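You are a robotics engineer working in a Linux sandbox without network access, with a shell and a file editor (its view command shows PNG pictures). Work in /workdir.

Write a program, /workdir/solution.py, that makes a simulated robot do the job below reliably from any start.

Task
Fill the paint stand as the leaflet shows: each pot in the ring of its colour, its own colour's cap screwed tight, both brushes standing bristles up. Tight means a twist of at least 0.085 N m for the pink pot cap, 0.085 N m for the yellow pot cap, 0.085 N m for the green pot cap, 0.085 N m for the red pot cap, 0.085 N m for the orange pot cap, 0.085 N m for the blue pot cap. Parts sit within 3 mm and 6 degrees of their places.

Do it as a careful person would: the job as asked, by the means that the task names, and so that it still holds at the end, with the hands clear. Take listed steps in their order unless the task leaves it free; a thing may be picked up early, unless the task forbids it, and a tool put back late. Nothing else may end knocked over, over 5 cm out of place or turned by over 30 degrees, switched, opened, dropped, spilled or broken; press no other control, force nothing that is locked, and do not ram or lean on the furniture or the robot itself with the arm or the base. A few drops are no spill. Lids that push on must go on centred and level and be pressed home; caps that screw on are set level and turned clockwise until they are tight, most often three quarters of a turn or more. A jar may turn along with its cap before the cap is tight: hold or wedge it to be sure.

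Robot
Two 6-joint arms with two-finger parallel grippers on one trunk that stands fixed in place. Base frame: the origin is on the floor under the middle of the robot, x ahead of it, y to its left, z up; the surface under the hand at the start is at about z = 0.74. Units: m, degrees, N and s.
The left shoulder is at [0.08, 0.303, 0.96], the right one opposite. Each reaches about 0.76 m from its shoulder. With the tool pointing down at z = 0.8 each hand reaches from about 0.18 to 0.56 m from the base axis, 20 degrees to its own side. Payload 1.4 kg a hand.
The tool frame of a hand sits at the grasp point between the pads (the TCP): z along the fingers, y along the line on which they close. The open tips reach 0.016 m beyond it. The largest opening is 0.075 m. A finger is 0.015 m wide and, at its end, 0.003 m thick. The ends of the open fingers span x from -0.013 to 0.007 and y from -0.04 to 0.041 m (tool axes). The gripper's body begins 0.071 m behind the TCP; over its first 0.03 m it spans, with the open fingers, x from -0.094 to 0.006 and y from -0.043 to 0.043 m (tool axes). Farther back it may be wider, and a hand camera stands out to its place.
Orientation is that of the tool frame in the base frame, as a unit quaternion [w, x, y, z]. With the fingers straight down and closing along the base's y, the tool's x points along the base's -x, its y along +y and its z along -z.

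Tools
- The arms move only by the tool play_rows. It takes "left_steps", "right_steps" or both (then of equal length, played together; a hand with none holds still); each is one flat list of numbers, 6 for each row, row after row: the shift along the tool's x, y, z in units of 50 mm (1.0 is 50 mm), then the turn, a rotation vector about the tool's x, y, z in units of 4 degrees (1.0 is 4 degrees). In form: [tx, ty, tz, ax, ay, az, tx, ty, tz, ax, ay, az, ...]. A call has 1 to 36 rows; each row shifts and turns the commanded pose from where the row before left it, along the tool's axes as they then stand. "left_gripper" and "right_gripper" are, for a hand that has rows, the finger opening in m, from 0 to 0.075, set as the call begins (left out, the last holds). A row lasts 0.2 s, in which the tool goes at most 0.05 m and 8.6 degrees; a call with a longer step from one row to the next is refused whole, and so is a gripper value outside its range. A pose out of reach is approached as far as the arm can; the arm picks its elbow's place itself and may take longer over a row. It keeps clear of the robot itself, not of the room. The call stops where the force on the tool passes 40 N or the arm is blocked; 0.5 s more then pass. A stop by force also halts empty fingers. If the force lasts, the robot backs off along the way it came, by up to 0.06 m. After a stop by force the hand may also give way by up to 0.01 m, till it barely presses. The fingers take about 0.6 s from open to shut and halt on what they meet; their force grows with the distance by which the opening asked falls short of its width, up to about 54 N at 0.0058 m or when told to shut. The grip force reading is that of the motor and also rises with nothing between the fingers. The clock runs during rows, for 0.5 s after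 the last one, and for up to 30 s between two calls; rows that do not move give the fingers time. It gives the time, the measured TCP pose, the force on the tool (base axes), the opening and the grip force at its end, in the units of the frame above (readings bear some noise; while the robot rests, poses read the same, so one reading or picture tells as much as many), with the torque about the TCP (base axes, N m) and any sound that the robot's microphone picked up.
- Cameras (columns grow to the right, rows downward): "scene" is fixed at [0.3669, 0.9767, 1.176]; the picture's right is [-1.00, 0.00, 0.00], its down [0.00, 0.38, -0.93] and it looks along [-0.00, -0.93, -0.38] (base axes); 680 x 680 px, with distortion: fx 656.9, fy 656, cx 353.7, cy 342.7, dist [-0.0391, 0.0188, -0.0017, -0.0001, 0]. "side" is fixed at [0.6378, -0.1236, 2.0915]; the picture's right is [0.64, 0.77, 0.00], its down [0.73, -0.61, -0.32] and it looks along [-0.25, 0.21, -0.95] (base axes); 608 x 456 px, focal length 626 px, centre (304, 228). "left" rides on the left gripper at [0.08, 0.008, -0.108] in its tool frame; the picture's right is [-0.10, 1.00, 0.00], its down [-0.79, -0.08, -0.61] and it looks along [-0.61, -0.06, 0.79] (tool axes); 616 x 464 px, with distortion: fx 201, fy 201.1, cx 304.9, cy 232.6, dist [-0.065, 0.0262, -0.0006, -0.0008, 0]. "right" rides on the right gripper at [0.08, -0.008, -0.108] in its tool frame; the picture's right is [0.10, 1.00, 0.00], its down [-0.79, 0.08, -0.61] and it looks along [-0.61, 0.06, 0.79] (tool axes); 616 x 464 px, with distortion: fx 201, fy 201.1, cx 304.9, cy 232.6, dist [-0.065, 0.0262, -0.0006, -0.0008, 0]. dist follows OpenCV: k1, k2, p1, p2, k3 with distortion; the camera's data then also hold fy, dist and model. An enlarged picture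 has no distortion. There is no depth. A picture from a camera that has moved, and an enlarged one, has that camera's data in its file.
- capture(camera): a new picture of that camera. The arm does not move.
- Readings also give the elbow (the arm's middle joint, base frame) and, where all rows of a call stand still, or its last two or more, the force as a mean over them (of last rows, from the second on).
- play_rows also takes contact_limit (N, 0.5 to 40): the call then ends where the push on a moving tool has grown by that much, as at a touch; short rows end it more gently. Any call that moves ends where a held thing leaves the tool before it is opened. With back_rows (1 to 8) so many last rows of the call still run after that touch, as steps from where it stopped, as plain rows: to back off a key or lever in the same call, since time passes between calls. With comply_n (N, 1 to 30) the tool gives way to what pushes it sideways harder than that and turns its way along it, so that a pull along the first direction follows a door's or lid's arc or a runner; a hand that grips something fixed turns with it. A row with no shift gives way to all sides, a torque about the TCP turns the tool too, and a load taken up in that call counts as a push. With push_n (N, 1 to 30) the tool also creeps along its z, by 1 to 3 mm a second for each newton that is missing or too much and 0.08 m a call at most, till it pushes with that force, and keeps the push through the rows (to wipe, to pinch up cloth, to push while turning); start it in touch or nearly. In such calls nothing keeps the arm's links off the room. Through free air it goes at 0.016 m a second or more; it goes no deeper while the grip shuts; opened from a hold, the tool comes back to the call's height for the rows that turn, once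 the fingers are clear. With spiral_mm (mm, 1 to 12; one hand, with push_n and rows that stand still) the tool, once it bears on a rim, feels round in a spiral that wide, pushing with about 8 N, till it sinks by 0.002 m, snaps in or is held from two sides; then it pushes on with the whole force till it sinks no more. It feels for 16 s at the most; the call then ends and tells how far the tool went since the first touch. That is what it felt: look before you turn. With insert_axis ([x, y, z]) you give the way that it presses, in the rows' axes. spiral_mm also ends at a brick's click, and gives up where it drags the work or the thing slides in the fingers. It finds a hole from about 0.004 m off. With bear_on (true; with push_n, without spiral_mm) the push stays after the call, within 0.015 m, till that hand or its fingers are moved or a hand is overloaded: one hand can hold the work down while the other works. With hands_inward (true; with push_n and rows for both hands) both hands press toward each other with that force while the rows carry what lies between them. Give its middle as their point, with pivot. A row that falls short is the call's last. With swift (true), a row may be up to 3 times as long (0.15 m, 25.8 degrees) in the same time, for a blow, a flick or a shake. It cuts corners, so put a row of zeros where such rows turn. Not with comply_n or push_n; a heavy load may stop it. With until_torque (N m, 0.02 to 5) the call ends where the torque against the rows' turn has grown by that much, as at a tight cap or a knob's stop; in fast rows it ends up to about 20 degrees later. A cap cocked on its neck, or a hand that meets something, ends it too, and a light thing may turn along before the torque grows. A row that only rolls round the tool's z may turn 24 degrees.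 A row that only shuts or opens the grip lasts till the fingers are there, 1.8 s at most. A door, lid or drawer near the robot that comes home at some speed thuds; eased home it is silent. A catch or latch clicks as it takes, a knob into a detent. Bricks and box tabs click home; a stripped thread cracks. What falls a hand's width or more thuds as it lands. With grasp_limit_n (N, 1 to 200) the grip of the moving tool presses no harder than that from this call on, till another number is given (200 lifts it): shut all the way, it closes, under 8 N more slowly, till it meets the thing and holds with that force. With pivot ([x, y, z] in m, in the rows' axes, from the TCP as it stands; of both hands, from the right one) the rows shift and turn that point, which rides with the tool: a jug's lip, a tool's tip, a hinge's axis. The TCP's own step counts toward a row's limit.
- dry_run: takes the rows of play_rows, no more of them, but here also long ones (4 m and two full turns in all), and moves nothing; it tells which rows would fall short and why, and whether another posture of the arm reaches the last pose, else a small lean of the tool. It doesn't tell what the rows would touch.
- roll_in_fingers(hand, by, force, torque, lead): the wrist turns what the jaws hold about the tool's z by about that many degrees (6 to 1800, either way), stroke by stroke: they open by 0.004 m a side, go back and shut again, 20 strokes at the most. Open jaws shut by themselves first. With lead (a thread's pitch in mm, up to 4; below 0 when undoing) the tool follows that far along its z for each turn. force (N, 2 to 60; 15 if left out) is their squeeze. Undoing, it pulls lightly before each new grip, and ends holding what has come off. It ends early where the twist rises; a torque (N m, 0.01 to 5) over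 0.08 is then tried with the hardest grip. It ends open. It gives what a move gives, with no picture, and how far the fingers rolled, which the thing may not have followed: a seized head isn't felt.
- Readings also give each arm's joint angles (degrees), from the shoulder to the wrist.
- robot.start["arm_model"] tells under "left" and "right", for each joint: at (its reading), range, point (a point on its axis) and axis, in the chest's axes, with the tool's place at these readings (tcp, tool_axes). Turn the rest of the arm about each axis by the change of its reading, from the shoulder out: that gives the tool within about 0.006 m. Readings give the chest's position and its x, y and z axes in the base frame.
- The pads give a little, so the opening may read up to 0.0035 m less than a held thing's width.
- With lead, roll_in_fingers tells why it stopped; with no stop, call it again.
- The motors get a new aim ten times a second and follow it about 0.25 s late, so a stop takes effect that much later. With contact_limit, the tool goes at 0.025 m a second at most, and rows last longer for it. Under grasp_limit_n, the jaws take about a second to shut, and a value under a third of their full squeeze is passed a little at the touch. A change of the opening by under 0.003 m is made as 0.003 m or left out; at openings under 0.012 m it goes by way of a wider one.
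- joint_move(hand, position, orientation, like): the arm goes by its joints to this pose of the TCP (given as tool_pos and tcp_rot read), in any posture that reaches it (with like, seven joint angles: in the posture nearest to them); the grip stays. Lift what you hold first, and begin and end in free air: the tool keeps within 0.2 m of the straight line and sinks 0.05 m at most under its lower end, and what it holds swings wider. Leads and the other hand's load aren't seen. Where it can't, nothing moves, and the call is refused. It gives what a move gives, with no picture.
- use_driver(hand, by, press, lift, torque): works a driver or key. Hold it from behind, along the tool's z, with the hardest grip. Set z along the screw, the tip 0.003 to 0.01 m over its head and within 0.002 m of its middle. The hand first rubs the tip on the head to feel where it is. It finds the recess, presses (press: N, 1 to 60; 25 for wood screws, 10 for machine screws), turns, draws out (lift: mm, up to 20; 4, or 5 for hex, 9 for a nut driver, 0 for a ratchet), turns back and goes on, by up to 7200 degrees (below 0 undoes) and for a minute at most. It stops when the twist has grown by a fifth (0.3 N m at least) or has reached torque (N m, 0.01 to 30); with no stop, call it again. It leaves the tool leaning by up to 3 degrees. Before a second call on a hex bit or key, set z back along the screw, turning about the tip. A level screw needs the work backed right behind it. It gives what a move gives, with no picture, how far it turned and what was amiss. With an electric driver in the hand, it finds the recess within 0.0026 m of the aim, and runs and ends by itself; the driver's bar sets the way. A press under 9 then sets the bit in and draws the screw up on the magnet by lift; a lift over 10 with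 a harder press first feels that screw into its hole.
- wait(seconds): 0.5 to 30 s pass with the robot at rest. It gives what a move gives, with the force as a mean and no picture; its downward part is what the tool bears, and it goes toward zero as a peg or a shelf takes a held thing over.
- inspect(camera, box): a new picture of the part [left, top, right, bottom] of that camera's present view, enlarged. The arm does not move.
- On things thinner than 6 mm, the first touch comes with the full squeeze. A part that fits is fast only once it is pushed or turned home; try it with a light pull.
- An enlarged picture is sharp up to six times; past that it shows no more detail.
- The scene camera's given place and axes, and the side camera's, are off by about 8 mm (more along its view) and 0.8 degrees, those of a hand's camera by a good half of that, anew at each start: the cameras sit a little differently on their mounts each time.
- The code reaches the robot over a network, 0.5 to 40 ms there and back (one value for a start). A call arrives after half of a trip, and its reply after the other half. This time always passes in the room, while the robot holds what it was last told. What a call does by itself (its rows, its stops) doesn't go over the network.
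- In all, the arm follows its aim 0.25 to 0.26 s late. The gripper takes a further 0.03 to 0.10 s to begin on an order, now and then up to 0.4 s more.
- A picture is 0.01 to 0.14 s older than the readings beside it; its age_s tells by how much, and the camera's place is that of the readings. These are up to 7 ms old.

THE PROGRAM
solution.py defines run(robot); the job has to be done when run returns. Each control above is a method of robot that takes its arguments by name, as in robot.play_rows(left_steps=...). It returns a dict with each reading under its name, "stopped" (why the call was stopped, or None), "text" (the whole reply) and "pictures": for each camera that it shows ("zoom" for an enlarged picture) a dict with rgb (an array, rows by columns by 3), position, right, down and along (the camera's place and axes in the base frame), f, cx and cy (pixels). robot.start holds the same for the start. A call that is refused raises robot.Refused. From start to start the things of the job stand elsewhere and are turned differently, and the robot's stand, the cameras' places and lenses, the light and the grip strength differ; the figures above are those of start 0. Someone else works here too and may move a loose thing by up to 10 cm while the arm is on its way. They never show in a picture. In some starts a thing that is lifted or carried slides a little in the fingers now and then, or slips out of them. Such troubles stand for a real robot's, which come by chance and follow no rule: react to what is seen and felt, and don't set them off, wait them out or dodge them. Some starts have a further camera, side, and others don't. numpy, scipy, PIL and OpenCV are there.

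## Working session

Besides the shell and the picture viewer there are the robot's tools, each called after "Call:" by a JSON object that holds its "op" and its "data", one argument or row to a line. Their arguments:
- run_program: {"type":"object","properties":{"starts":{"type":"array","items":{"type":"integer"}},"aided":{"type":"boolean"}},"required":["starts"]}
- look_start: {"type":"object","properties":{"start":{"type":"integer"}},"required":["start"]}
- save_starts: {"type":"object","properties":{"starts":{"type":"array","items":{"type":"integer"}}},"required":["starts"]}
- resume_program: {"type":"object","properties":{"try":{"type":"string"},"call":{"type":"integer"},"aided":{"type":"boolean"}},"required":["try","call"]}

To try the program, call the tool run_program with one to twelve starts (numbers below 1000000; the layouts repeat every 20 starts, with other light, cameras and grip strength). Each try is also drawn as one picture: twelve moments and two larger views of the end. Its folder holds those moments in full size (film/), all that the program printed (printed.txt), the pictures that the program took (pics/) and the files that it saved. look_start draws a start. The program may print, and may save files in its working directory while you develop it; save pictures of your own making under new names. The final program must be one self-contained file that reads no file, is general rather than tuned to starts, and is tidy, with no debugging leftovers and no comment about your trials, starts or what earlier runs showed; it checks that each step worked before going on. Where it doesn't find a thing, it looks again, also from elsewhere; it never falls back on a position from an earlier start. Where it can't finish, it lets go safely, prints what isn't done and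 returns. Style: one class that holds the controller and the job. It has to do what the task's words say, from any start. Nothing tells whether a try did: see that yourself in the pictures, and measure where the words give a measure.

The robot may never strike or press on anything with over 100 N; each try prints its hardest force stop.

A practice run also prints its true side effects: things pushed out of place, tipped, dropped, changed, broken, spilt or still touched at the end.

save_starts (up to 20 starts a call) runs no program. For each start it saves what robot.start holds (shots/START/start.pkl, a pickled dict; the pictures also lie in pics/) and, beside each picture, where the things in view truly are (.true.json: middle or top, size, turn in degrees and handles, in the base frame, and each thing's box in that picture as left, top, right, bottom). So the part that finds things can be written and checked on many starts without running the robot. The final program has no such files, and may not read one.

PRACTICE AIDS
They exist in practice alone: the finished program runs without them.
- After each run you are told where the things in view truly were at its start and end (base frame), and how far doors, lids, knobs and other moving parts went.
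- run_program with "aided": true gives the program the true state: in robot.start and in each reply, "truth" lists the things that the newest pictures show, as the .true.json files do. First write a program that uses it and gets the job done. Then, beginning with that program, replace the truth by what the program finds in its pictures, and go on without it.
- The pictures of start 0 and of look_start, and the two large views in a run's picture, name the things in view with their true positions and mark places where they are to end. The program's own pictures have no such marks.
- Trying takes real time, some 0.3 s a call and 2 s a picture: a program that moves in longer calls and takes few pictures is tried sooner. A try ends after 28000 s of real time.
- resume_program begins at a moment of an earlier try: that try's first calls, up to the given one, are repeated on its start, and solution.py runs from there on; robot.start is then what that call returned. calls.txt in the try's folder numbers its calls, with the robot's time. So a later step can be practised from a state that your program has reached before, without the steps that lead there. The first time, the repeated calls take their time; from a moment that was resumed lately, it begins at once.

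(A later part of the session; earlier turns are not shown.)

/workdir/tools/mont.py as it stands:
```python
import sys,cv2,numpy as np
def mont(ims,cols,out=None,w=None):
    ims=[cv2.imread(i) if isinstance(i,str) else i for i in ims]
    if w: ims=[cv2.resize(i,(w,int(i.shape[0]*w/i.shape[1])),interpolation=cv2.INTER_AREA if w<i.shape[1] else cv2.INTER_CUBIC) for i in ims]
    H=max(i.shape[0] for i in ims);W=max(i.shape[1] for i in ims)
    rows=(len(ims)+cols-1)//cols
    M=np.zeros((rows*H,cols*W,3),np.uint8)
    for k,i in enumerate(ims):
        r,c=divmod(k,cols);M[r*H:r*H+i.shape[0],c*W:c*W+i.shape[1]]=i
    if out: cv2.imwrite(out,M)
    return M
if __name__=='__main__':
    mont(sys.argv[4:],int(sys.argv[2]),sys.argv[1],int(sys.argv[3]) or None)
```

```bash
cd /workdir && cat src/40_control.py; cat exp/e15.py; cat tools/dev.py; cat tools/build.sh tools/res2.sh
```

```text
class PaintStandJob:
    """The controller of both arms and the job that it does."""

    def __init__(self, robot):
        self.robot = robot
        self.now = robot.start
        self.aim, self.mount, self.lens = {}, {}, {}
        for hand in HANDS:
            p, R = self.aim[hand] = read_pose(robot.start, hand)
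            picture = robot.start["pictures"][hand]
            axes = Rotation.from_matrix(np.c_[picture["right"], picture["down"], picture["along"]]).as_matrix()
            self.mount[hand] = (R.T @ (picture["position"] - p), R.T @ axes)
            self.lens[hand] = make_view(picture, None, None, None)
        self.parts = [make_part(kind, colour, well) for kind in ("pot", "cap") for colour, well in WELLS.items()]
        self.parts += [make_part("brush", "purple", hole) for hole in BRUSH_HOLES]
        self.stand_found = False
        self.approach = APPROACHES[0]
        self.emptied = []
        self.cast = dict.fromkeys(HANDS, np.zeros(2))
        self.parked = dict.fromkeys(HANDS, False)
        self.pressing = dict.fromkeys(HANDS, NO_FORCE)
        # What is learnt from the rings: 18 errors of each arm, then the stand's x, y and turn.
        arm = np.r_[[0.5 * DEG] + [1.5 * DEG] * 5, [0, 0.1 * DEG, 0.3 * DEG, 0.3 * DEG, 0.3 * DEG, 0],
                    [4 * MM] * 3, DEG, DEG, 2 * DEG]
        self.state = np.zeros(39)
        self.doubt = np.diag(np.r_[arm, arm, STAND_DOUBT] ** 2)
        self.backlash = dict.fromkeys(HANDS, np.zeros(18))

    # ------------------------------------------------------------ where things are

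    def errors(self, hand, state=None):
        first = 18 * HANDS.index(hand)
        return self.state[first:first + 18] + self.backlash[hand] if state is None else state[first:first + 18]

    def joints(self, hand):
        return read_joints(self.now, hand)

    def pose(self, hand):
        """The true place and axes of the fingers."""
        return bent_pose(hand, self.joints(hand), self.errors(hand))

    def joints_for(self, hand, p, R, margin=1.5 * DEG):
        """The joint readings at which the fingers truly take this pose, or None."""
        read_p, read_R = p, R
        for _ in range(4):
            q = inverse(hand, read_p, read_R, -10 * DEG)
            if q is None:
                read_p = read_p + 0.01 * unit(BASE[hand] - read_p)
                continue
            true_p, true_R = bent_pose(hand, q, self.errors(hand))
            read_p, read_R = read_p + p - true_p, R @ true_R.T @ read_R
        return None if q is None else inverse(hand, read_p, read_R, margin)

    def stand(self, state=None):
        x, y, turn = (self.state if state is None else state)[36:]
        return np.array([x, y, STAND_Z]), rot_z(turn)

    def over_stand(self, point, margin=0.0):
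        return (np.abs(self.in_stand_frame(point)[:2]) < STAND_HALF + margin).all()

    def on_stand(self, spot, height=None):
        place, axes = self.stand()
        return place + axes @ (spot if height is None else np.r_[spot[:2], height])

    def in_stand_frame(self, point):
        place, axes = self.stand()
        return (point - place) @ axes

    def load(self, hand):
        return next((part for part in self.parts if part.hand == hand), None)

    def pot_of(self, cap):
        return next(part for part in self.parts if part.colour == cap.colour)

    def held_pose(self, hand):
        """The true foot and axis of what a hand holds."""
        (p, R), part = self.pose(hand), self.load(hand)
        return p + R @ part.held_foot, R @ part.held_axis

    def held_grasp(self, part):
        return (PAD - part.held_foot) @ part.held_axis, np.arctan2(-part.held_axis[0], -part.held_axis[2])

    def carry_pose(self, part, foot, axis, heading):
        """The pose of the hand that brings the part in it to this foot and axis."""
        R = grasp_pose(foot, axis, *self.held_grasp(part), heading)[1]
        R = align(R @ part.held_axis, axis) @ R
        return foot - R @ part.held_foot, R

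    def clearance(self, hand, p, R, opening, target=None):
        """How far the hand stays from all but its target; with no target, its load counts too."""
        balls, load = hand_balls(p, R, opening), self.load(hand)
        if load and not target:
            line = load.held_foot + np.outer(np.linspace(0.3 * RADIUS[load.kind], LENGTH[load.kind], 9), load.held_axis)
            balls = np.vstack([balls, np.c_[p + line @ R.T, np.full(9, RADIUS[load.kind])]])
        centres, radii = balls[:, :3], balls[:, 3]
        tips = ((centres - p) @ R[:, 2] > -0.035) & (target is not None)
        gaps = [(centres[:, 2] - TRAY_RIM_Z - radii)[~tips]]
        gaps.append(norm(np.maximum(centres[:, ::2] - [BEAM_X, BEAM_Z], 0)) - radii)
        if self.stand_found:
            local = self.in_stand_frame(centres)
            gap = norm(np.maximum(np.c_[np.abs(local[:, :2]) - STAND_HALF, local[:, 2]], 0)) - radii
            gaps.append(gap[~tips | (local[:, 2] < 0)])
        for part in self.parts:
            near_target = target and part.colour == target.colour and part.done and part.kind == "pot"
            if part.foot is not None and not part.hand and part is not target and not near_target:
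                gaps.append(distance_to_part(centres, part.kind, part.foot, part.axis) - radii)
        return np.concatenate(gaps).min()

    # ------------------------------------------------------------ moving

    def note(self, reply):
        """Takes in a reply's readings and checks that each hand still has its load."""
        self.now = reply
        for part in self.parts:
            if part.hand and reply[part.hand + "_width"] < RADIUS[part.kind]:
                part.hand = part.foot = None
                raise Setback(f"the {part.name} slipped out of the fingers")

    def play(self, hand, path):
        """Plays joint positions, one a row, and keeps track of the commanded pose."""
        (p, R), rows, aims = self.aim[hand], [], []
        for q in path:
            next_p, next_R = forward(hand, q)[:2]
            parts = int(max(norm(next_p - p) / 0.045, norm(rotvec(R.T @ next_R)) / (8 * DEG))) + 1
            for left in range(parts, 0, -1):
                shift = np.round(R.T @ (next_p - p) / left, 4)
                turn = np.round(rotvec(R.T @ next_R) / DEG / left, 2)
                p, R = p + R @ shift, R @ rot(turn * DEG)
                rows.append(np.r_[shift / 0.05, turn / 4])
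                aims.append((p, R))
        for first in range(0, len(rows), 36):
            reply = self.robot.play_rows(**{hand + "_steps": np.ravel(rows[first:first + 36]).tolist()})
            self.aim[hand] = read_pose(reply, hand) if reply["stopped"] else aims[:first + 36][-1]
            self.note(reply)
            if reply["stopped"]:
                self.note(self.robot.wait(seconds=1.5))
                return False
        return True

    def confirm_aim(self, hand):
        """Sets the commanded pose outright, since a row that falls short moves it without a word."""
        x, y, z, w = Rotation.from_matrix(self.aim[hand][1]).as_quat()
        before = read_pose(self.now, hand)  #DBG
        reply = self.robot.joint_move(hand=hand, position=self.aim[hand][0].tolist(), orientation=[w, x, y, z],
                                      like=self.now[hand + "_joint angles"])
        print("COURSE", self.robot.n, np.round(norm(read_pose(reply, hand)[0] - before[0]) / MM, 1), np.round(norm(rotvec(read_pose(reply, hand)[1] @ before[1].T)) / DEG, 1))  #DBG
        self.note(reply)

    def follow(self, hand, path, forces=None):
        """Follows joint positions. Each moving joint is led by what friction holds it back,
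        and by what its spring needs to press with the given force."""
        here, led = self.joints(hand), []
        aimed = inverse(hand, *self.aim[hand], -10 * DEG)
        lead = np.clip(0 if aimed is None else aimed - here, -JOINT_LAG, JOINT_LAG)
        for q, force in zip(path, forces or [NO_FORCE] * len(path)):
            moving = np.abs(q - here) > 0.08 * DEG
            lead = np.where(moving, np.sign(q - here) * JOINT_LAG, lead * 0.5)
            here = np.where(moving, q, here)
            led.append(q + lead + jacobian(hand, q, PAD)[:3].T @ force / STIFFNESS)
        self.pressing[hand] = NO_FORCE
        arrived = self.play(hand, led + led[-1:] * 2)
        self.pressing[hand] = force * arrived
        return arrived

    def move(self, hand, stops, speed=0.05):
        """Goes straight from stop to stop. A stop is a true pose and the force to press with there."""
        (p, R), force, path, forces = self.pose(hand), self.pressing[hand], [self.joints(hand)], []
        for next_p, next_R, next_force in stops:
            turn = rotvec(next_R @ R.T)
            count = max(norm(next_p - p) / (0.2 * speed), norm(turn) / (6 * DEG), norm(next_force - force) / 4, 1)
            for share in np.linspace(0, 1, int(np.ceil(count)) + 1)[1:]:
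                q = self.joints_for(hand, p + (next_p - p) * share, rot(turn * share) @ R)
                if q is None:
                    raise Setback(f"the {hand} hand cannot reach {np.round(next_p, 3)}")
                rows = int(np.abs(q - path[-1])[:3].max() / (4 * DEG)) + 1
                path += list(np.linspace(path[-1], q, rows + 1)[1:])
                forces += [force + (next_force - force) * share] * rows
            p, R, force = next_p, next_R, next_force
        return self.follow(hand, path[1:], forces)

    def shift(self, hand, way):
        p, R = self.pose(hand)
        self.move(hand, [(p + way, R, NO_FORCE)])

    def carry(self, part, feet, heading, axis=UP, speed=0.05):
        self.move(part.hand, [(*self.carry_pose(part, foot, axis, heading), NO_FORCE) for foot in feet], speed)

    def above(self, hand, p, R, height):
        """The joints for a pose raised to this height, and drawn toward an easy one if it must be."""
        toward = bearing(hand, p)
        easy, turn = BASE[hand] + 0.35 * facing(toward), rotvec(tool(toward, 30 * DEG) @ R.T)
        for share in np.arange(0, 1, 0.05):
            q = self.joints_for(hand, np.r_[(p + share * (easy - p))[:2], max(p[2], height)], rot(share * turn) @ R)
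            if q is not None and (q[2] > LEAST_ELBOW or p[2] >= height):
                return q
        return None

    def travel(self, hand, p, R):
        """Goes to a true pose over everything on the table, no higher than is needed."""
        if not self.parked[other(hand)] and not self.load(other(hand)):
            self.park(other(hand))
        self.cross(hand, p, R)

    def cross(self, hand, p, R):
        self.backlash[hand] = np.zeros(18)
        here, goal, best = self.joints(hand), self.joints_for(hand, p, R), (-0.008, None)

        def gap(path):
            return min([self.clearance(hand, *bent_pose(hand, q, self.errors(hand)), self.now[hand + "_width"])
                        for q in path] + [0.018])

        for height in np.arange(0.83, 1.1, 0.025):
            up, over = self.above(hand, *self.pose(hand), height), self.above(hand, p, R, height)
            if goal is None or up is None or over is None or best[0] > -MM:
                break
            legs = [joint_steps(hand, *ends) for ends in ((here, up), (up, over), (over, goal))]
            margin = min(gap(legs[0]) - gap([here]), gap([up] + legs[1]) - 0.018, gap(legs[2]) - gap([goal]))
            best = max(best, (margin, sum(legs, []) or [goal]), key=lambda way: way[0])
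        if best[1] is None:
            raise Setback(f"the {hand} hand has no free way to {np.round(p, 3)}")
        self.parked[hand] = False
        if not self.follow(hand, best[1]):
            raise Setback(f"the {hand} hand met something on its way")
        self.confirm_aim(hand)

    def park(self, hand):
        """Takes a hand out to its own side, with its load upright."""
        outward, load = np.sign(BASE[hand][1]) * 45 * DEG, self.load(hand)
        tilt = np.clip(self.held_grasp(load)[1] if load else 15 * DEG, 0, 60 * DEG)
        self.cross(hand, BASE[hand] + (0.27 + 0.2 * np.sin(tilt)) * facing(outward), tool(outward, tilt))
        self.parked[hand] = True

    def grip(self, hand, opening, force=200):
        rows = 3 if opening else 6
        self.note(self.robot.play_rows(**{hand + "_steps": [0.0] * 6 * rows, hand + "_gripper": opening},
                                       grasp_limit_n=force))
        return self.now[hand + "_width"]

    # ------------------------------------------------------------ looking

    def camera(self, hand):
        (p, R), (offset, axes) = self.pose(hand), self.mount[hand]
        return p + R @ offset, R @ axes

    def look(self, hand, points=None, margin=12):
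        """A picture from a hand's camera, enlarged round these points if some are given."""
        p, R = self.camera(hand)
        if points is None:
            return make_view(self.robot.capture(camera=hand)["pictures"][hand], p, R, self.cast[hand])
        size = np.array(self.lens[hand].rgb.shape[1::-1])
        uv = np.clip(pixels(self.lens[hand], (np.array(points) - p) @ R), 0, size)
        share = np.clip(((np.ptp(uv, axis=0) + 2 * margin) / size).max(), 1 / 5.5, 0.7)
        corner = np.clip((uv.min(0) + uv.max(0) - share * size) / 2, 0, size * (1 - share))
        box = [int(v) for v in np.r_[corner, corner + share * size]]
        return make_view(self.robot.inspect(camera=hand, box=box)["pictures"]["zoom"], p, R, self.cast[hand])

    def find_fingertips(self, hand):
        """Finds where the camera truly sits, from the fingertips at several openings."""
        tips = []
        for opening in (0.075, 0.055, 0.035, 0.02):
            width = self.grip(hand, opening)
            p, R = self.pose(hand)
            corners = [TIP_CORNER * [1, side, 1] + [0, side * width / 2, 0] for side in (-1, 1)]
            view = self.look(hand, [p + R @ corner for corner in corners], 22)
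            for corner in corners:
                guess, behind = project(view, p + np.array([corner, corner - [0, 0, 0.01]]) @ R.T)
                found = find_tip(view, guess, unit(guess - behind))
                if found is not None:
                    tips.append((view, corner, found))
        offset, axes = self.mount[hand]

        def misses(d):
            return np.ravel([(pixels(view, (corner - offset - d[:3]) @ axes @ rot_z(d[3])) - found) * 145 / view.f[0]
                             for view, corner, found in tips])

        if len(tips) < 6:
            return False
        fit = least_squares(misses, np.zeros(4), loss="soft_l1", f_scale=0.1, x_scale=[MM, MM, MM, DEG])
        fit = least_squares(misses, fit.x, loss="cauchy", f_scale=0.2, x_scale=[MM, MM, MM, DEG])
        print("TIPS", hand, fit.x / [MM, MM, MM, DEG], np.round(fit.fun, 2))  #DBG
        if np.sum(norm(fit.fun.reshape(-1, 2)) < 0.4) < 6 or norm(fit.x[:3]) > 0.03:
            return False
        self.mount[hand] = (offset + fit.x[:3], axes @ rot_z(fit.x[3]))
        return True

    def learn(self, hand, view, rough):
        """Fits the rings in a view and refines the arm's errors and the stand's place."""
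        fit = fit_stand(view, *self.stand(), rough)
        if fit is None:
            print("unseen", end="\n" if rough else " ")  #DBG
            return False
        seen_R, seen_t, information = fit
        q, (offset, axes), first = self.joints(hand), self.mount[hand], 18 * HANDS.index(hand)

        def misses(state):
            (p, R), (place, turn) = bent_pose(hand, q, self.errors(hand, state)), self.stand(state)
            return np.r_[rotvec((R @ axes).T @ turn @ seen_R.T), (R @ axes).T @ (place - p - R @ offset) - seen_t]

        state = self.state
        for _ in range(3):
            miss = misses(state)
            slopes = np.array([(misses(state + 1e-6 * e) - miss) / 1e-6 for e in np.eye(39)]).T
            slack = slopes[:, first:first + 18] * BACKLASH
            spread = slopes @ self.doubt @ slopes.T + slack @ slack.T + 4 * np.linalg.inv(information)
            surprise = miss + slopes @ (self.state - state)
            weighted = np.linalg.solve(spread, surprise)
            state = self.state - self.doubt @ slopes.T @ weighted
        print("LEARN", hand, int(rough), np.round(surprise[:3] / DEG, 2), np.round(surprise[3:] / MM, 1), round(surprise @ weighted, 1), np.round(state[36:] * [1, 1, 1 / DEG], 4))  #DBG
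        if surprise @ weighted > 150:
            return False
        self.state, self.backlash[hand] = state, -BACKLASH * (slack.T @ weighted)
        self.doubt = self.doubt - self.doubt @ slopes.T @ np.linalg.solve(spread, slopes @ self.doubt)
        self.doubt[36:, 36:] += np.diag(STAND_CREEP ** 2)
        self.cast[hand] = 0.7 * view.cast + 0.3 * (wood_chroma(view.rgb[view.rgb.max(-1) < 245], view.cast) - WOOD)
        for part in self.parts:
            if part.spot is not None:
                part.foot = self.on_stand(part.spot)
        return True

    def sight(self, hand, spot=(0, 0), rough=False):
        """Looks at the rings and holes round a spot, to know just where this hand is over the stand."""
        corners = [self.on_stand((0.6 * spot[0] + x, y), 0) for x in (-0.09, 0.09) for y in (-0.06, 0.06)]
        view = self.look(hand, corners)
        print("SIGHT", self.robot.n, end=" ")  #DBG
        return self.learn(hand, view, rough) or self.learn(hand, view, not rough)

    def check_stand(self, hand, spot=(0, 0)):
        if not self.sight(hand, spot):
            self.stand_found = False
            raise Setback("the stand is not seen where it was")

    def measure(self, hand, part, foot, axis, slack, lean=2 * DEG):
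        """The foot and axis of a part that is expected here, from an enlarged picture, or None."""
        view = self.look(hand, [foot, foot + axis * LENGTH[part.kind]], 36)
        hidden = 0.0 if part.spot is None else -part.spot[2]
        found = fit_part(view, part.kind, part.colour, foot, axis, np.array(slack) * MM, lean, hidden)
        print("MEASURE", self.robot.n, part.name, slack, None if found is None else (np.round((found[0] - foot) / MM, 1), round(np.arccos(min(1, found[1] @ axis)) / DEG, 1)))  #DBG
        return found

    def measure_held(self, part, resting_z=None):
        """Sees how a part sits in the fingers, unless it is a pot or cap that is not held from its top.
        Where it rests on something, its height is known."""
        foot, axis = self.held_pose(part.hand)
        if part.kind != "brush" and abs(self.held_grasp(part)[1] - 25 * DEG) > 45 * DEG:
            return True
        if resting_z is None:
            found = self.measure(part.hand, part, foot, axis, (5, 5, 5), part.lean)
        else:
            found = self.measure(part.hand, part, np.r_[foot[:2], resting_z], axis, (3, 3, 0.05))
        if found is not None:
            p, R = self.pose(part.hand)
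            part.held_foot, part.held_axis = (found[0] - p) @ R, found[1] @ R
        return found is not None
def drop(j, part, rng):
    """take a part and open the fingers somewhere on the first carry"""
    for _ in range(6):
        if part.hand: break
        j.attempt(j.advance, part)
    if not part.hand: return
    hand, follow = part.hand, j.follow
    class Cut(Exception): pass
    def cut(h, path, forces=None):
        if h != hand: return follow(h, path, forces)
        k = int(rng.integers(1, min(len(path), 16) + 1)); follow(h, path[:k]); raise Cut
    j.follow = cut
    try: j.advance(part)
    except Cut: pass
    finally: del j.follow
    at = j.held_pose(hand)[0]; part.hand = None
    j.note(j.robot.play_rows(**{hand + '_steps': [0.] * 60, hand + '_gripper': .06}))
    j.robot.capture(camera='scene'); j.look(hand)
    T = j.robot.truth; t = T[tname(part)] if part.kind != 'brush' else [(b['centre'], b['yaw'], b['tilt']) for b in (T['brush0'], T['brush1'])]
    part.foot = None; keep(j, 'drop%d' % j.parts.index(part))
    print('DROP', j.robot.n, part.name, np.round(at, 3), t if part.kind == 'brush' else (t['centre'], t['yaw'], t['tilt']), 'stand', np.round(j.in_stand_frame(at)[:2], 3))
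    return t
def run(robot):
    say = quiet(); j = PaintStandJob(Spy(robot)); record(j); j.patience = 99
    j.prepare(); rng = np.random.default_rng(int(abs(j.state[36]) * 1e6)); out = []
    def screw(cap): cap.tight = cap.done = True
    j.screw = screw
    for part in j.parts:
        print('=====', part.name)
        if part.kind == 'cap' and not j.pot_of(part).done: continue
        try: t = drop(j, part, rng)
        except RuntimeError as e: print('ERR', repr(e)); t = None
        n = len(getattr(j, 'troubles', [])); j.tag = part.name; j.patience = n + 7
        try: j.complete(part)
        except KeyboardInterrupt:
            j.patience = 99
            if part.hand: j.attempt(j.put_aside, part)
        tell(j, part)
        out.append('%s:%s%s' % ('-' if t is None else t['tilt'] if part.kind != 'brush' else 'b', len(getattr(j, 'troubles', [])) - n, '' if part.done else 'X'))
    say('TILTS', *out)

# ---- dev harness
import pickle, os, time, sys
np.set_printoptions(precision=4, suppress=True, linewidth=170)
class Spy:
    def __init__(s, robot):
        s.r = robot; s.start = robot.start; s.Refused = robot.Refused; s.n = 0; s.truth = {}; s.log = []
        s.note(robot.start)
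    def note(s, r):
        for t in r.get('truth') or []:
            n = t['name']
            if 'brush' in n: n = 'brush%d' % sum(1 for u in r['truth'][:r['truth'].index(t)] if 'brush' in u['name'])
            s.truth[n] = t
    def __getattr__(s, k):
        def f(**a):
            r = getattr(s.r, k)(**a)
            if k != 'dry_run': s.n += 1
            s.note(r); s.log.append((s.n, k, a, {x: y for x, y in r.items() if x != 'pictures'}))
            if r.get('stopped'): print('STOP', s.n, k, r['stopped'])
            if k == 'play_rows':
                extra = [l for l in r['text'].split('\n') if l.split(':')[0] not in r or 'sound' in l or 'heard' in l]
                if extra: print('NOTE', s.n, extra)
            return r
        return f
def keep(job, name):
    os.makedirs('/workdir/ck', exist_ok=True)
    d = {k: v for k, v in job.__dict__.items() if k not in ('robot',) and not callable(v)}
    pickle.dump((d, job.robot.n, job.robot.truth), open(f'ck_{name}.pkl', 'wb')); print('CHECKPOINT', name, job.robot.n)
def restore(robot, path, cls=None):
    job = object.__new__(cls or PaintStandJob); d, n, truth = pickle.load(open(path, 'rb'))
    job.emptied = []; job.__dict__.update(d); job.robot = Spy(robot); job.robot.n = n; job.robot.truth = {**truth, **job.robot.truth}; return job
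def record(job):
    look = job.look; os.makedirs('views', exist_ok=True)
    def f(hand, *a, **k):
        v = look(hand, *a, **k); d = dict(v.__dict__); d['rgb'] = d['rgb'].astype('u1')
        fr = sys._getframe(1)
        pickle.dump(dict(view=d, hand=hand, pose=job.pose(hand), stand=job.stand(), width=job.now[hand + '_width'], by=fr.f_code.co_name, args=(lambda L: (L['part'].kind, L['part'].colour, L['foot'], L['axis'], np.array(L['slack']) * MM, L['lean'], 0. if L['part'].spot is None else -L['part'].spot[2]))(fr.f_locals) if fr.f_code.co_name == 'measure' else None, tag=getattr(job, 'tag', None), truth=dict(job.robot.truth)), open('views/%04d.pkl' % job.robot.n, 'wb'))
        v.n = job.robot.n
        return v
    job.look = f
def show(job, hand, *names):
    r = job.now; p, R = job.pose(hand)
    print(job.robot.n, 'p', p, 'F', r.get(hand + '_mean force', r[hand + '_contact_force']), 'T', r[hand + '_torque'], 'w', r[hand + '_width'], r[hand + '_finger_force'], *[(job.robot.truth[n]['centre'], job.robot.truth[n]['yaw'], job.robot.truth[n]['tilt']) for n in names])
def quiet():
    import builtins
    f = open('log.txt', 'w', buffering=1); real = builtins.print
    def p(*a, **k): real(*a, file=f, **{x: y for x, y in k.items() if x != 'file'})
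    builtins.print = p
    return real
def tname(part): return part.colour + (' paint pot' if part.kind == 'pot' else ' pot cap')
def true_part(j, part):
    T = j.robot.truth
    if part.kind == 'brush':
        b = T['brush%d' % (part is j.parts[13])]; ax = facing((b['yaw'] + 90) * DEG); return np.array(b['centre']) - ax * .068, ax
    return np.array(T[tname(part)]['centre']) - UP * LENGTH[part.kind] / 2, UP
def _dbg(j, hand, cap):
    T = j.robot.truth
    if not T: return ''
    c, p = T[cap.colour + ' pot cap'], T[cap.colour + ' paint pot']
    return 'rel %d pot %d' % ((c['yaw'] - p['yaw'] + 180) % 360 - 180, p['yaw']), c['centre'], c['tilt'], p['tilt']
PaintStandJob.dbg = _dbg
def tell(j, part):
    T = j.robot.truth
    if not T: return
    st = T['paint stand']; f, ax = true_part(j, part); t = T[tname(part)] if part.kind != 'brush' else None
    print('TRUE', part.name, np.round(((f - st['centre']) @ rot_z(st['yaw'] * DEG) - [0, 0, .017] - part.home) / MM, 1) if t else [(b['centre'], b['tilt']) for b in (T['brush0'], T.get('brush1', T['brush0']))], t and t['tilt'], 'seen', None if part.spot is None else np.round((part.spot - part.home) / MM, 1))
def _setback(j, e):
    j.troubles = getattr(j, 'troubles', []) + [(j.robot.n, str(e))]
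    if len(j.troubles) > getattr(j, 'patience', 6): raise KeyboardInterrupt
PaintStandJob.on_setback = _setback
def rest_of_job(j, say, upto=14):
    try:
        for k, part in enumerate(j.parts[:upto]):
            if part.done: continue
            keep(j, str(k)); j.tag = part.name; print('=====', part.name)
            if not j.complete(part): break
            tell(j, part)
        for h in HANDS: j.park(h)
    except KeyboardInterrupt: pass
    say('DONE', sum(p.done for p in j.parts), [(n, t.replace('the ', '')) for n, t in getattr(j, 'troubles', [])])
def _rel(j, cap, heading):
    T = j.robot.truth
    if not T: return ''
    c, p = T[cap.colour + ' pot cap'], T[cap.colour + ' paint pot']
    return 'true', np.round((np.array(c['centre']) - p['centre'] - [0, 0, .024]) @ rot_z(heading) / MM, 1), c['tilt']
PaintStandJob.rel = _rel
#!/bin/sh
# build.sh [exp.py]: dev build; without argument the final build
cd /workdir
if [ -n "$1" ]; then cat src/[0-8]*.py tools/dev.py "$1" > solution.py
else cat src/[0-9]*.py | grep -v '#DBG' > solution.py; fi
cat src/[0-8]*.py tools/dev.py > tools/sol.py
python3 -m py_compile solution.py
#!/bin/sh
# res2.sh RUN K: build a resume from the drop checkpoint of part K
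cd /workdir; (cat exp/r2.py; echo "CK='/workdir/runs/$1/ck_drop$2.pkl'; K=$2") > /tmp/r.py; tools/build.sh /tmp/r.py; grep "CHECKPOINT drop$2 " runs/$1/log.txt
```

```bash
cd /workdir && for r in 221 226 227; do echo "== $r"; ls runs/052_start$r | head -30 | tr '\n' ' '; echo; tail -5 runs/052_start$r/printed.txt | cut -c1-250; tail -4 runs/052_start$r/log.txt | cut -c1-200; done
```

```text
== 221
calls.txt ck_drop0.pkl ck_drop1.pkl ck_drop10.pkl ck_drop11.pkl ck_drop12.pkl ck_drop2.pkl ck_drop3.pkl ck_drop4.pkl ck_drop5.pkl ck_drop6.pkl ck_drop9.pkl film film.png log.txt pics printed.txt solution.py views 
  File "solution.py", line 1732, in drop
    part.foot = None; keep(j, 'drop%d' % j.parts.index(part))
                                         ~~~~~~~~~~~~~^^^^^^
ValueError: The truth value of an array with more than one element is ambiguous. Use a.any() or a.all()
== 226
calls.txt ck_drop0.pkl ck_drop1.pkl ck_drop10.pkl ck_drop11.pkl ck_drop12.pkl ck_drop2.pkl ck_drop3.pkl ck_drop4.pkl ck_drop5.pkl ck_drop6.pkl ck_drop7.pkl ck_drop8.pkl film film.png log.txt pics printed.txt solution.py views 
  File "solution.py", line 1732, in drop
    part.foot = None; keep(j, 'drop%d' % j.parts.index(part))
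                                         ~~~~~~~~~~~~~^^^^^^
ValueError: The truth value of an array with more than one element is ambiguous. Use a.any() or a.all()
== 227
calls.txt ck_drop0.pkl ck_drop1.pkl ck_drop10.pkl ck_drop11.pkl ck_drop12.pkl ck_drop2.pkl ck_drop3.pkl ck_drop4.pkl ck_drop5.pkl ck_drop7.pkl ck_drop9.pkl film film.png log.txt pics printed.txt solution.py views 
  File "solution.py", line 1732, in drop
    part.foot = None; keep(j, 'drop%d' % j.parts.index(part))
                                         ~~~~~~~~~~~~~^^^^^^
ValueError: The truth value of an array with more than one element is ambiguous. Use a.any() or a.all()
```

```bash
cd /workdir && grep -v -E "^(SIGHT|LEARN|COURSE|AT |CHECKPOINT)" runs/052_start221/log.txt | awk '/===== yellow pot/,/===== blue pot/' | cut -c1-200 | head -70
```

```text
===== yellow pot
ROUTE yellow pot 2.5 left 0.024 30 7 []
NOTICE 133 left ['yellow pot']
MEASURE 134 yellow pot [10 10  6] (array([1.8, 0.1, 0.8]), np.float64(0.8))
MEASURE 136 yellow pot [10 10  6] (array([ 2.2,  0.3, -0.6]), np.float64(1.8))
CLASP 138 yellow pot 0.0306
MEASURE 140 yellow pot (5, 5, 5) (array([0.9, 0.4, 0.9]), np.float64(0.8))
DROP 144 yellow pot [0.54 0.   0.81] ([0.548, 0.013, 0.785], 166.0, 74) stand [0.003 0.036]
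NOTICE 147 left []
NOTICE 148 left []
NOTICE 149 left ['orange pot']
NOTICE 152 left ['orange pot', 'blue pot', 'pink pot']
NOTICE 153 left ['pink pot', 'blue pot']
NOTICE 154 left ['orange pot', 'red pot', 'yellow pot']
ROUTE yellow pot 2.5 left 0.024 30 -29 []
FALLEN 158 yellow pot 449 [0.55  0.005 0.779] [0.38 0.91 0.17]
NOTICE 158 left ['yellow pot']
Setback: no hand can bring the yellow pot to its place
Setback: no hand can bring the yellow pot to its place
Setback: no hand can bring the yellow pot to its place
Setback: no hand can bring the yellow pot to its place
Setback: no hand can bring the yellow pot to its place
Setback: no hand can bring the yellow pot to its place
Setback: no hand can bring the yellow pot to its place
Setback: no hand can bring the yellow pot to its place
TRUE yellow pot [-2.1 -3.   6. ] 74 seen None
===== pink pot
ROUTE pink pot 4.2 left 0.024 40 4 []
NOTICE 162 left ['pink pot', 'red pot']
MEASURE 163 pink pot [10 10  6] (array([ 3.6,  0.7, -1.4]), np.float64(0.6))
MEASURE 165 pink pot [10 10  6] (array([ 0.9, -0.1, -1. ]), np.float64(0.7))
CLASP 167 pink pot 0.0304
MEASURE 169 pink pot (5, 5, 5) (array([-0.6, -0.2,  1. ]), np.float64(0.8))
DROP 173 pink pot [0.6   0.013 0.823] ([0.614, 0.025, 0.785], -64.0, 52) stand [-0.059  0.035]
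NOTICE 176 left []
NOTICE 177 left []
NOTICE 178 left ['orange pot']
NOTICE 181 left ['orange pot', 'blue pot']
NOTICE 182 left ['blue pot']
NOTICE 183 left ['red pot', 'orange pot', 'yellow pot']
NOTICE 186 left []
NOTICE 187 left ['orange pot', 'red pot']
NOTICE 188 left []
NOTICE 191 left []
NOTICE 192 left ['orange pot']
NOTICE 193 left []
NOTICE 196 left ['red pot', 'blue pot']
NOTICE 197 left ['blue pot']
NOTICE 198 left []
NOTICE 201 left []
FALLEN 202 pink pot 590 [0.624 0.012 0.774] [0.62 0.49 0.61]
NOTICE 202 left ['pink pot']
Setback: no hand can bring the pink pot to its place
Setback: no hand can bring the pink pot to its place
Setback: no hand can bring the pink pot to its place
Setback: no hand can bring the pink pot to its place
Setback: no hand can bring the pink pot to its place
Setback: no hand can bring the pink pot to its place
Setback: no hand can bring the pink pot to its place
Setback: no hand can bring the pink pot to its place
TRUE pink pot [-5.2 -2.2  6. ] 52 seen None
===== blue pot
```

```bash
cd /workdir; grep -v -E "^(SIGHT|LEARN|COURSE|CHECKPOINT|NOTICE [0-9]+ [a-z]+ \[\])" runs/052_start226/log.txt | awk '/===== pink pot/,/===== orange pot/' | sed 's/np.float64//; s/array//' | cut -c1-150 | head -90; cat tools/vw.py; cat tools/ov.py | head -40
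```

```text
===== pink pot
ROUTE pink pot 0.0 left 0.023 15 21 []
NOTICE 178 left ['pink pot', 'red pot']
MEASURE 179 pink pot [10 10  6] (([ 2.4,  0.8, -1.2]), (0.5))
AT 180 [ 0.1  0.5 -0.8]
MEASURE 181 pink pot [10 10  6] (([0. , 0.5, 0.4]), (0.8))
AT 182 [ 1.1 -0.6 -0.3]
CLASP 183 pink pot 0.0304
MEASURE 185 pink pot (5, 5, 5) (([1.8, 1. , 0.9]), (1.1))
DROP 189 pink pot [0.391 0.13  0.809] ([0.406, 0.119, 0.784], -75.0, 46) stand [-0.069  0.034]
NOTICE 192 left ['orange pot']
NOTICE 193 left ['blue pot', 'orange pot']
FALLEN 194 pink pot 463 [0.405 0.126 0.778] [ 0.78 -0.04  0.63]
NOTICE 194 left ['pink pot']
ROUTE pink pot 5.8 left 0.025 50 -3 []
FALLEN 198 pink pot 791 [0.403 0.129 0.785] [0.68 0.01 0.73]
NOTICE 198 left ['pink pot']
AT 200 [ 0.5 -0.2 -1. ]
CLASP 201 pink pot 0.0307
MEASURE 203 pink pot (5, 5, 5) (([0.5, 0.4, 2.7]), (0.4))
MEASURE 207 pink pot (5, 5, 5) (([-0.3, -0.5, -0.1]), (0.2))
MEASURE 210 pink pot (5, 5, 5) (([-0.2, -0.2, -0.1]), (0.6))
INSERT 211 [-0.3 -1.1  1.7]
SEATED 212 [-0.1 -0.4  1.6]
MEASURE 216 pink pot (1.2, 1.2, 5) (([0.2, 0.2, 0.5]), (1.1))
EXAMINE 216 pink pot [0.3 0.1 0.5] 1.1
TRUE pink pot [0.9 0.9 0. ] 0 seen [0.3 0.1 0. ]
===== blue pot
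ROUTE blue pot 0.8 left 0.023 20 23 []
NOTICE 220 left ['blue pot']
MEASURE 221 blue pot [10 10  6] (([ 0.8,  1.2, -0.5]), (1.3))
AT 222 [0.7 1.2 0.1]
MEASURE 223 blue pot [10 10  6] (([ 0.5,  0.1, -0.2]), (0.7))
AT 224 [ 1.  -1.  -0.2]
CLASP 225 blue pot 0.0304
MEASURE 227 blue pot (5, 5, 5) (([-0.2,  0.4,  0.6]), (1.4))
DROP 231 blue pot [0.464 0.365 0.83 ] ([0.458, 0.345, 0.761], -84.0, 90) stand [0.062 0.242]
NOTICE 234 left ['orange pot']
NOTICE 235 left ['orange pot']
FALLEN 239 blue pot 763 [0.441 0.364 0.754] [-0.99 -0.14 -0.  ]
NOTICE 239 left ['red pot', 'blue pot']
ROUTE blue pot 11.3 left 0.009 -60 8 [('pass', ([0.024, 0.785]))]
FALLEN 243 blue pot 922 [0.44  0.364 0.755] [-0.99 -0.13  0.  ]
NOTICE 243 left ['blue pot']
AT 245 [ 1.  -0.3 -0.1]
CLASP 246 blue pot 0.031
MEET 0.42 (([0.4017, 0.0748, 0.9358]), array([-0.9321,  0.337 ,  0.1331]), array([-0.0249,  1.9182]))
MEASURE 254 blue pot [10 10  6] None
Setback: the blue pot is not seen well
MEET 0.42 (([0.4017, 0.0748, 0.9358]), array([-0.9321,  0.337 ,  0.1331]), array([-0.0249,  1.9182]))
MEASURE 264 blue pot [10 10  6] None
Setback: the blue pot is not seen well
MEET 0.42 (([0.4017, 0.0748, 0.9358]), array([-0.9321,  0.337 ,  0.1331]), array([-0.0249,  1.9182]))
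MEASURE 274 blue pot [10 10  6] None
Setback: the blue pot is not seen well
ROUTE blue pot 9.7 left 0.009 -65 8 [('pass', ([0.024, 0.785]))]
FALLEN 286 blue pot 941 [0.438 0.361 0.752] [-0.99 -0.13  0.  ]
NOTICE 286 left ['red pot', 'blue pot']
AT 288 [ 1.2 -0.2 -0.9]
CLASP 289 blue pot 0.0307
MEET 0.31 (([0.3972, 0.0577, 0.9312]), array([-0.9367,  0.3291,  0.1198]), array([0.0775, 1.9111]))
MEASURE 297 blue pot [10 10  6] (([ 3.6,  6.6, -3.1]), (16.1))
AT 298 [-0.8 -0.1 -0.2]
MEASURE 299 blue pot [10 10  6] None
Setback: the blue pot is not seen well
MEET 0.31 (([0.3972, 0.0577, 0.9312]), array([-0.9367,  0.3291,  0.1198]), array([0.0775, 1.9111]))
MEASURE 309 blue pot [10 10  6] None
Setback: the blue pot is not seen well
MEET 0.31 (([0.3972, 0.0577, 0.9312]), array([-0.9367,  0.3291,  0.1198]), array([0.0775, 1.9111]))
MEASURE 319 blue pot [10 10  6] (([ 5.1,  4.8, -4.1]), (24.0))
AT 320 [-1.   0.8 -0.2]
MEASURE 321 blue pot [10 10  6] None
Setback: the blue pot is not seen well
Setback: it found no way there; nothing moved
MEET 0.31 (([0.3972, 0.0577, 0.9312]), array([-0.9367,  0.3291,  0.1198]), array([0.0775, 1.9111]))
MEASURE 333 blue pot [10 10  6] None
Setback: the blue pot is not seen well
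TRUE blue pot [-25.8 276.3 -18. ] 90 seen None
===== orange pot
import sys,pickle,glob,cv2
sys.path.insert(0,'/workdir/tools')
from mont import mont
# vw.py RUN cols width n n n...
run=sys.argv[1];ims=[]
for n in sys.argv[4:]:
    d=pickle.load(open(f'/workdir/runs/{run}/views/{int(n):04d}.pkl','rb'));im=d['view']['rgb'][...,::-1].copy()
    cv2.putText(im,n,(5,30),0,1,(255,255,255),2);ims.append(im)
mont(ims,int(sys.argv[2]),'/workdir/v/a.png',int(sys.argv[3]) or None)
from data import *
# ov.py RUN n... : overlays of the measure calls (uncropped with FULL=1)
import os
r=sys.argv[1]; ims=[]; full=os.environ.get('FULL')
for n in sys.argv[2:]:
    d=one(r,int(n)); v=d['v']; a=d['args']
    f=fit_part(v,*a); im=overlay(v,not full); cv2.putText(im,n+(' ok' if f else ' FAIL'),(5,20),0,.6,(255,0,0),2); ims.append(im)
mont(ims,3 if full else 4,'/workdir/v/a.png',420 if full else 300)
```

```bash
cd /workdir && python3 tools/vw.py 052_start226 3 330 243 254 297 299 319 321
```

```text
(no output)
```

View /workdir/v/a.png

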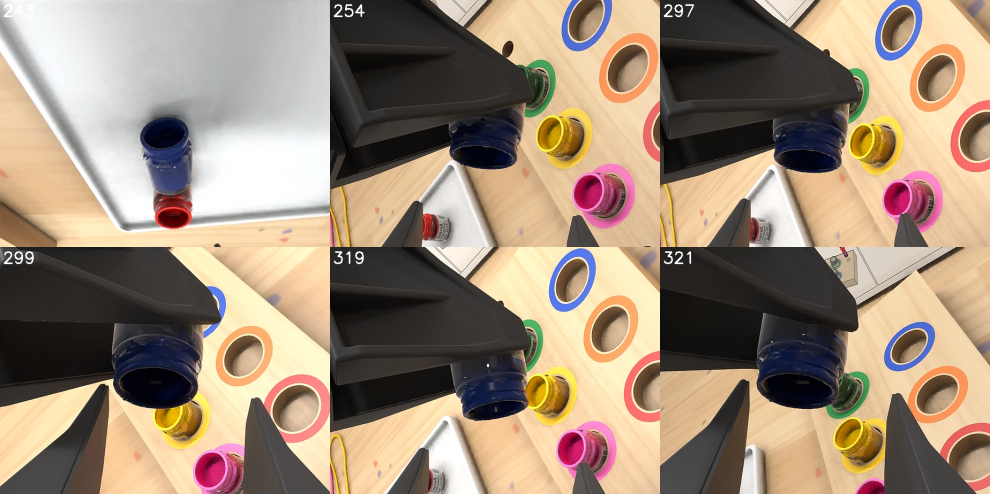

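```bash
cd /workdir && cat > tools/sec.sh <<'E'
#!/bin/sh
# sec.sh RUN 'part name' [N] [SKIP]: condensed log of one part
grep -v -E "^(SIGHT|LEARN|COURSE|CHECKPOINT|NOTICE [0-9]+ [a-z]+ \[\]|READ|STROKE)" /workdir/runs/$1/log.txt | awk -v p="===== $2" 'index($0,p)==1{f=1;print;next} /^=====/{f=0} f' | sed 's/np.float64//; s/array//g; s/\[10 10  6\]//; s/  */ /g' | cut -c1-140 | tail -n +${4:-1} | head -${3:-60}
E
chmod +x tools/sec.sh; tools/sec.sh 052_start226 'pink cap' 30 10; tools/sec.sh 052_start226 'purple brush' 50 12
```

```text
CLASP 603 pink cap 0.0314
MEASURE 605 pink cap (5, 5, 5) (([ 0.4, -1.2, -0. ]), (1.2))
DROP 609 pink cap [0.409 0.076 0.836] ([0.426, 0.098, 0.78], 89.0, 180) stand [-0.063 -0.025]
NOTICE 615 right ['red cap', 'purple brush']
NOTICE 619 right ['orange cap', 'purple brush', 'purple brush']
NOTICE 620 right ['orange cap', 'blue cap']
NOTICE 621 right ['purple brush']
NOTICE 624 right ['orange cap', 'blue cap']
FALLEN 625 pink cap 251 [0.416 0.113 0.777] [-0. -0. -1.]
NOTICE 625 right ['pink cap']
ROUTE pink cap 9.0 right 0.005 205 59 [('pass', ([0.008, 0.262]))]
FALLEN 629 pink cap 574 [0.418 0.113 0.781] [-0. -0. -1.]
NOTICE 629 right ['pink cap']
AT 631 [ -9.5 1.3 -18.5]
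Setback: something is in the way of the right hand
ROUTE pink cap 8.2 right 0.005 205 59 [('pass', ([0.008, 0.436]))]
FALLEN 636 pink cap 587 [0.419 0.114 0.78 ] [-0. -0. -1.]
NOTICE 636 right ['pink cap']
AT 638 [-12.5 0. -12.3]
Setback: something is in the way of the right hand
ROUTE pink cap 10.5 right 0.005 -150 59 [('pass', ([0.007, 0.175]))]
FALLEN 643 pink cap 553 [0.42 0.111 0.781] [-0. -0. -1.]
NOTICE 643 right ['pink cap']
AT 645 [-11.4 0.9 -17.8]
Setback: something is in the way of the right hand
ROUTE pink cap 9.3 right 0.005 -155 59 [('pass', ([0.008, 0.436]))]
FALLEN 650 pink cap 559 [0.419 0.113 0.781] [-0. -0. -1.]
NOTICE 650 right ['pink cap']
AT 652 [ -9.5 -0.6 -18.8]
Setback: something is in the way of the right hand
DROP 804 purple brush [ 0.413 -0.044 0.931] [([0.413, -0.25, 0.762], -92.0, 90), ([0.592, -0.071, 0.747], -63.0, 90)] stand [-0.09 -0.142]
NOTICE 808 right ['purple brush']
NOTICE 812 right ['purple brush']
NOTICE 813 right ['blue cap', 'purple brush']
ROUTE purple brush 11.0 right 0.045 -65 30 [('pass', ([0.098, 0.785]))]
NOTICE 817 right ['purple brush']
MEASURE 818 purple brush (([ 9.7, 6.3, -14. ]), (8.8))
AT 819 [ 0.1 -0.3 -0.4]
MEASURE 820 purple brush (([ 4., 4., -3.]), (2.0))
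AT 821 [-3.6 -0.9 -8.9]
Setback: something is in the way of the right hand
ROUTE purple brush 11.0 right 0.045 -71 29 [('pass', ([0.098, 0.785]))]
NOTICE 826 right ['purple brush']
ROUTE purple brush 10.8 right 0.045 115 30 [('pass', ([0.098, 0.785]))]
NOTICE 830 right ['purple brush']
MEASURE 831 purple brush (([ 5.3, 3.1, -16.2]), (5.5))
AT 832 [-3.4 0.1 -4.9]
MEASURE 833 purple brush (([ 4. , 3.1, -6.1]), (11.6))
AT 834 [ 2.1 0.7 -3.2]
CLASP 835 purple brush 0.0129
MEASURE 837 purple brush (5, 5, 5) (([-1. , 0.2, 2.5]), (1.9))
MEET 0.03 (([0.421 , 0.0091, 0.9687]), ([0.2143, 0.6118, 0.7614]), ([ 1.1527, -0.513 ]))
MEASURE 840 purple brush (5, 5, 5) (([ 0. , -0.2, 2.1]), (1.9))
MEASURE 844 purple brush None
Setback: the purple brush is not seen well
MEET 0.03 (([0.4287, 0.0139, 0.9694]), ([0.2204, 0.6149, 0.7572]), ([ 1.1548, -0.4945]))
MEASURE 849 purple brush (5, 5, 5) (([0.6, 1.2, 1.4]), (0.6))
MEASURE 853 purple brush None
Setback: the purple brush is not seen well
MEET 0.03 (([0.4207, 0.0172, 0.9686]), ([0.2227, 0.6236, 0.7494]), ([ 1.1664, -0.479 ]))
MEASURE 858 purple brush (5, 5, 5) (([0.4, 1.2, 1. ]), (0.4))
MEASURE 862 purple brush (([ 6.5, -14. , -4.1]), (9.0))
AT 863 [0.8 0.4 1.5]
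MEASURE 864 purple brush (([-2.1, -0.7, -0.8]), (1.9))
AT 865 [3.2 0.5 0.2]
CLASP 866 purple brush 0.0079
Setback: the fingers did not shut on the purple brush
ROUTE purple brush 13.8 right 0.045 113 30 [('pass', ([0.098, 0.785]))]
NOTICE 879 right ['purple brush']
ROUTE purple brush 13.7 right 0.045 -65 29 [('pass', ([0.098, 0.785]))]
NOTICE 883 right ['purple brush']
MEASURE 884 purple brush (([ 11.4, 7. , -17. ]), (4.5))
AT 885 [-0.9 0.9 -1.9]
MEASURE 886 purple brush (([ 0.8, 1.4, -0.1]), (6.6))
AT 887 [-3.9 -0.1 -9.2]
Setback: something is in the way of the right hand
ROUTE purple brush 13.9 right 0.045 -71 28 [('pass', ([0.098, 0.785]))]
NOTICE 893 right ['purple brush']
ROUTE purple brush 13.6 right 0.045 -65 29 [('pass', ([0.098, 0.785]))]
NOTICE 897 right ['purple brush']
```

```bash
cd /workdir && tools/sec.sh 052_start227 'green pot' 26 10; tools/sec.sh 052_start227 'pink pot' 45 10; tools/sec.sh 052_start227 'blue cap' 24 10
```

```text
DROP 118 green pot [0.526 0.07 0.813] ([0.436, 0.093, 0.758], -135.0, 180) stand [0.04 0.121]
NOTICE 121 left ['yellow pot', 'orange pot']
NOTICE 122 left ['yellow pot']
NOTICE 123 left ['green pot', 'orange pot']
ROUTE green pot 1.7 right 0.023 25 48 []
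FALLEN 129 green pot 491 [0.441 0.098 0.744] [0. 0. 1.]
NOTICE 129 right ['green pot']
ROUTE green pot 1.7 right 0.023 25 46 []
NOTICE 134 right ['orange pot']
MEASURE 135 green pot None
Setback: the green pot is not where it was
NOTICE 140 left ['yellow pot', 'orange pot']
NOTICE 141 left ['yellow pot']
NOTICE 142 left ['green pot', 'orange pot']
ROUTE green pot 0.5 right 0.023 25 68 []
FALLEN 148 green pot 474 [0.436 0.098 0.746] [-0. -0. -1.]
NOTICE 148 right ['green pot']
ROUTE green pot 8.1 right 0.009 205 67 [('pass', ([0.024, 0.611]))]
NOTICE 152 right ['green pot']
ROUTE green pot 0.2 right 0.023 25 76 []
FALLEN 156 green pot 411 [0.435 0.107 0.742] [0. 0. 1.]
NOTICE 156 right ['green pot']
ROUTE green pot 0.8 right 0.024 30 77 []
NOTICE 161 right ['orange pot']
MEASURE 162 green pot None
Setback: the green pot is not where it was
CLASP 345 pink pot 0.0306
STOP 346 play_rows stopped in row 7 (left hand): the held thing left the tool; the commanded pose is now the measured one
Setback: the pink pot slipped out of the fingers
NOTICE 349 left ['orange pot']
NOTICE 351 left ['green pot', 'orange pot']
NOTICE 354 left ['pink pot', 'red pot', 'blue pot']
ROUTE pink pot 0.0 left 0.023 25 37 []
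NOTICE 358 left ['pink pot']
ROUTE pink pot 0.5 left 0.023 25 15 []
NOTICE 362 left ['pink pot', 'red pot', 'blue pot']
MEASURE 363 pink pot (([ 8.9, 3.4, -7.9]), (2.3))
AT 364 [ 1.2 -0. -0.1]
MEASURE 365 pink pot (([ 0.2, 2.7, -1.3]), (2.2))
AT 366 [-0. 0.4 -0.5]
CLASP 367 pink pot 0.0306
MEASURE 369 pink pot (5, 5, 5) (([ 0.7, 0.3, -1.5]), (1.4))
DROP 373 pink pot [0.462 0.136 0.819] ([0.464, 0.136, 0.758], -48.0, 0) stand [-0.045 0.156]
NOTICE 376 left ['orange pot']
NOTICE 378 left ['green pot', 'orange pot']
NOTICE 381 left ['blue pot', 'red pot']
NOTICE 382 left ['blue pot']
NOTICE 383 left ['red pot', 'pink pot', 'green pot']
ROUTE pink pot 1.2 left 0.023 15 30 []
NOTICE 387 left ['pink pot']
ROUTE pink pot 3.2 left 0.023 15 5 []
NOTICE 391 left ['pink pot']
ROUTE pink pot 3.3 left 0.023 15 36 []
NOTICE 395 left ['pink pot']
ROUTE pink pot 2.8 left 0.023 15 -16 []
NOTICE 399 left ['pink pot']
ROUTE pink pot 1.6 left 0.023 15 38 []
NOTICE 403 left ['pink pot']
ROUTE pink pot 2.7 left 0.023 15 -16 []
NOTICE 407 left ['pink pot']
ROUTE pink pot 1.5 left 0.023 15 38 []
NOTICE 411 left ['pink pot']
ROUTE pink pot 2.7 left 0.023 15 -16 []
NOTICE 415 left ['pink pot']
ROUTE pink pot 1.5 left 0.023 15 38 []
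NOTICE 419 left ['pink pot']
ROUTE pink pot 2.7 left 0.023 15 -16 []
NOTICE 423 left ['pink pot']
ROUTE pink pot 1.6 left 0.023 15 38 []
NOTICE 427 left ['pink pot']
ROUTE pink pot 2.7 left 0.023 15 -16 []
DROP 887 blue cap [ 0.504 -0.224 0.81 ] ([0.52, -0.261, 0.751], 102.0, 180) stand [ 0.122 -0.166]
NOTICE 890 right ['orange cap', 'red cap', 'green cap', 'pink cap', 'purple brush']
NOTICE 891 right ['green cap', 'red cap']
FALLEN 895 blue cap 687 [ 0.522 -0.263 0.741] [-0. -0. -1.]
NOTICE 895 right ['green cap', 'orange cap', 'blue cap', 'purple brush', 'purple brush']
ROUTE blue cap 8.7 right 0.005 -165 5 [('pass', ([0.009, 0.611]))]
FALLEN 899 blue cap 975 [ 0.519 -0.263 0.748] [-0. -0. -1.]
NOTICE 899 right ['blue cap']
AT 901 [-0.1 -1.2 -1.5]
CLASP 902 blue cap 0.0312
MEET 0.26 (([0.5453, 0.1041, 1.0141]), ([ 0.094 , 0.9938, -0.0599]), ([2.3869, 0.8106]))
MEASURE 909 blue cap None
Setback: the blue cap is not seen well
MEET 0.26 (([0.5453, 0.1041, 1.0141]), ([ 0.094 , 0.9938, -0.0599]), ([2.3869, 0.8106]))
MEASURE 917 blue cap None
Setback: the blue cap is not seen well
MEET 0.26 (([0.5453, 0.1041, 1.0141]), ([ 0.094 , 0.9938, -0.0599]), ([2.3869, 0.8106]))
MEASURE 925 blue cap None
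Setback: the blue cap is not seen well
ROUTE blue cap 8.2 right 0.005 205 -25 [('pass', ([0.009, 0.698]))]
FALLEN 936 blue cap 983 [ 0.521 -0.263 0.749] [-0. -0. -1.]
NOTICE 936 right ['blue cap']
AT 938 [-0.5 0.7 -3.2]
CLASP 939 blue cap 0.0309
```

```bash
cd /workdir && python3 tools/vw.py 052_start227 4 300 123 129 148 152 387 391 899 909 && cp v/a.png v/b.png && python3 tools/vw.py 052_start226 4 300 629 818 820 833 844 853 862 864
```

```text
(no output)
```

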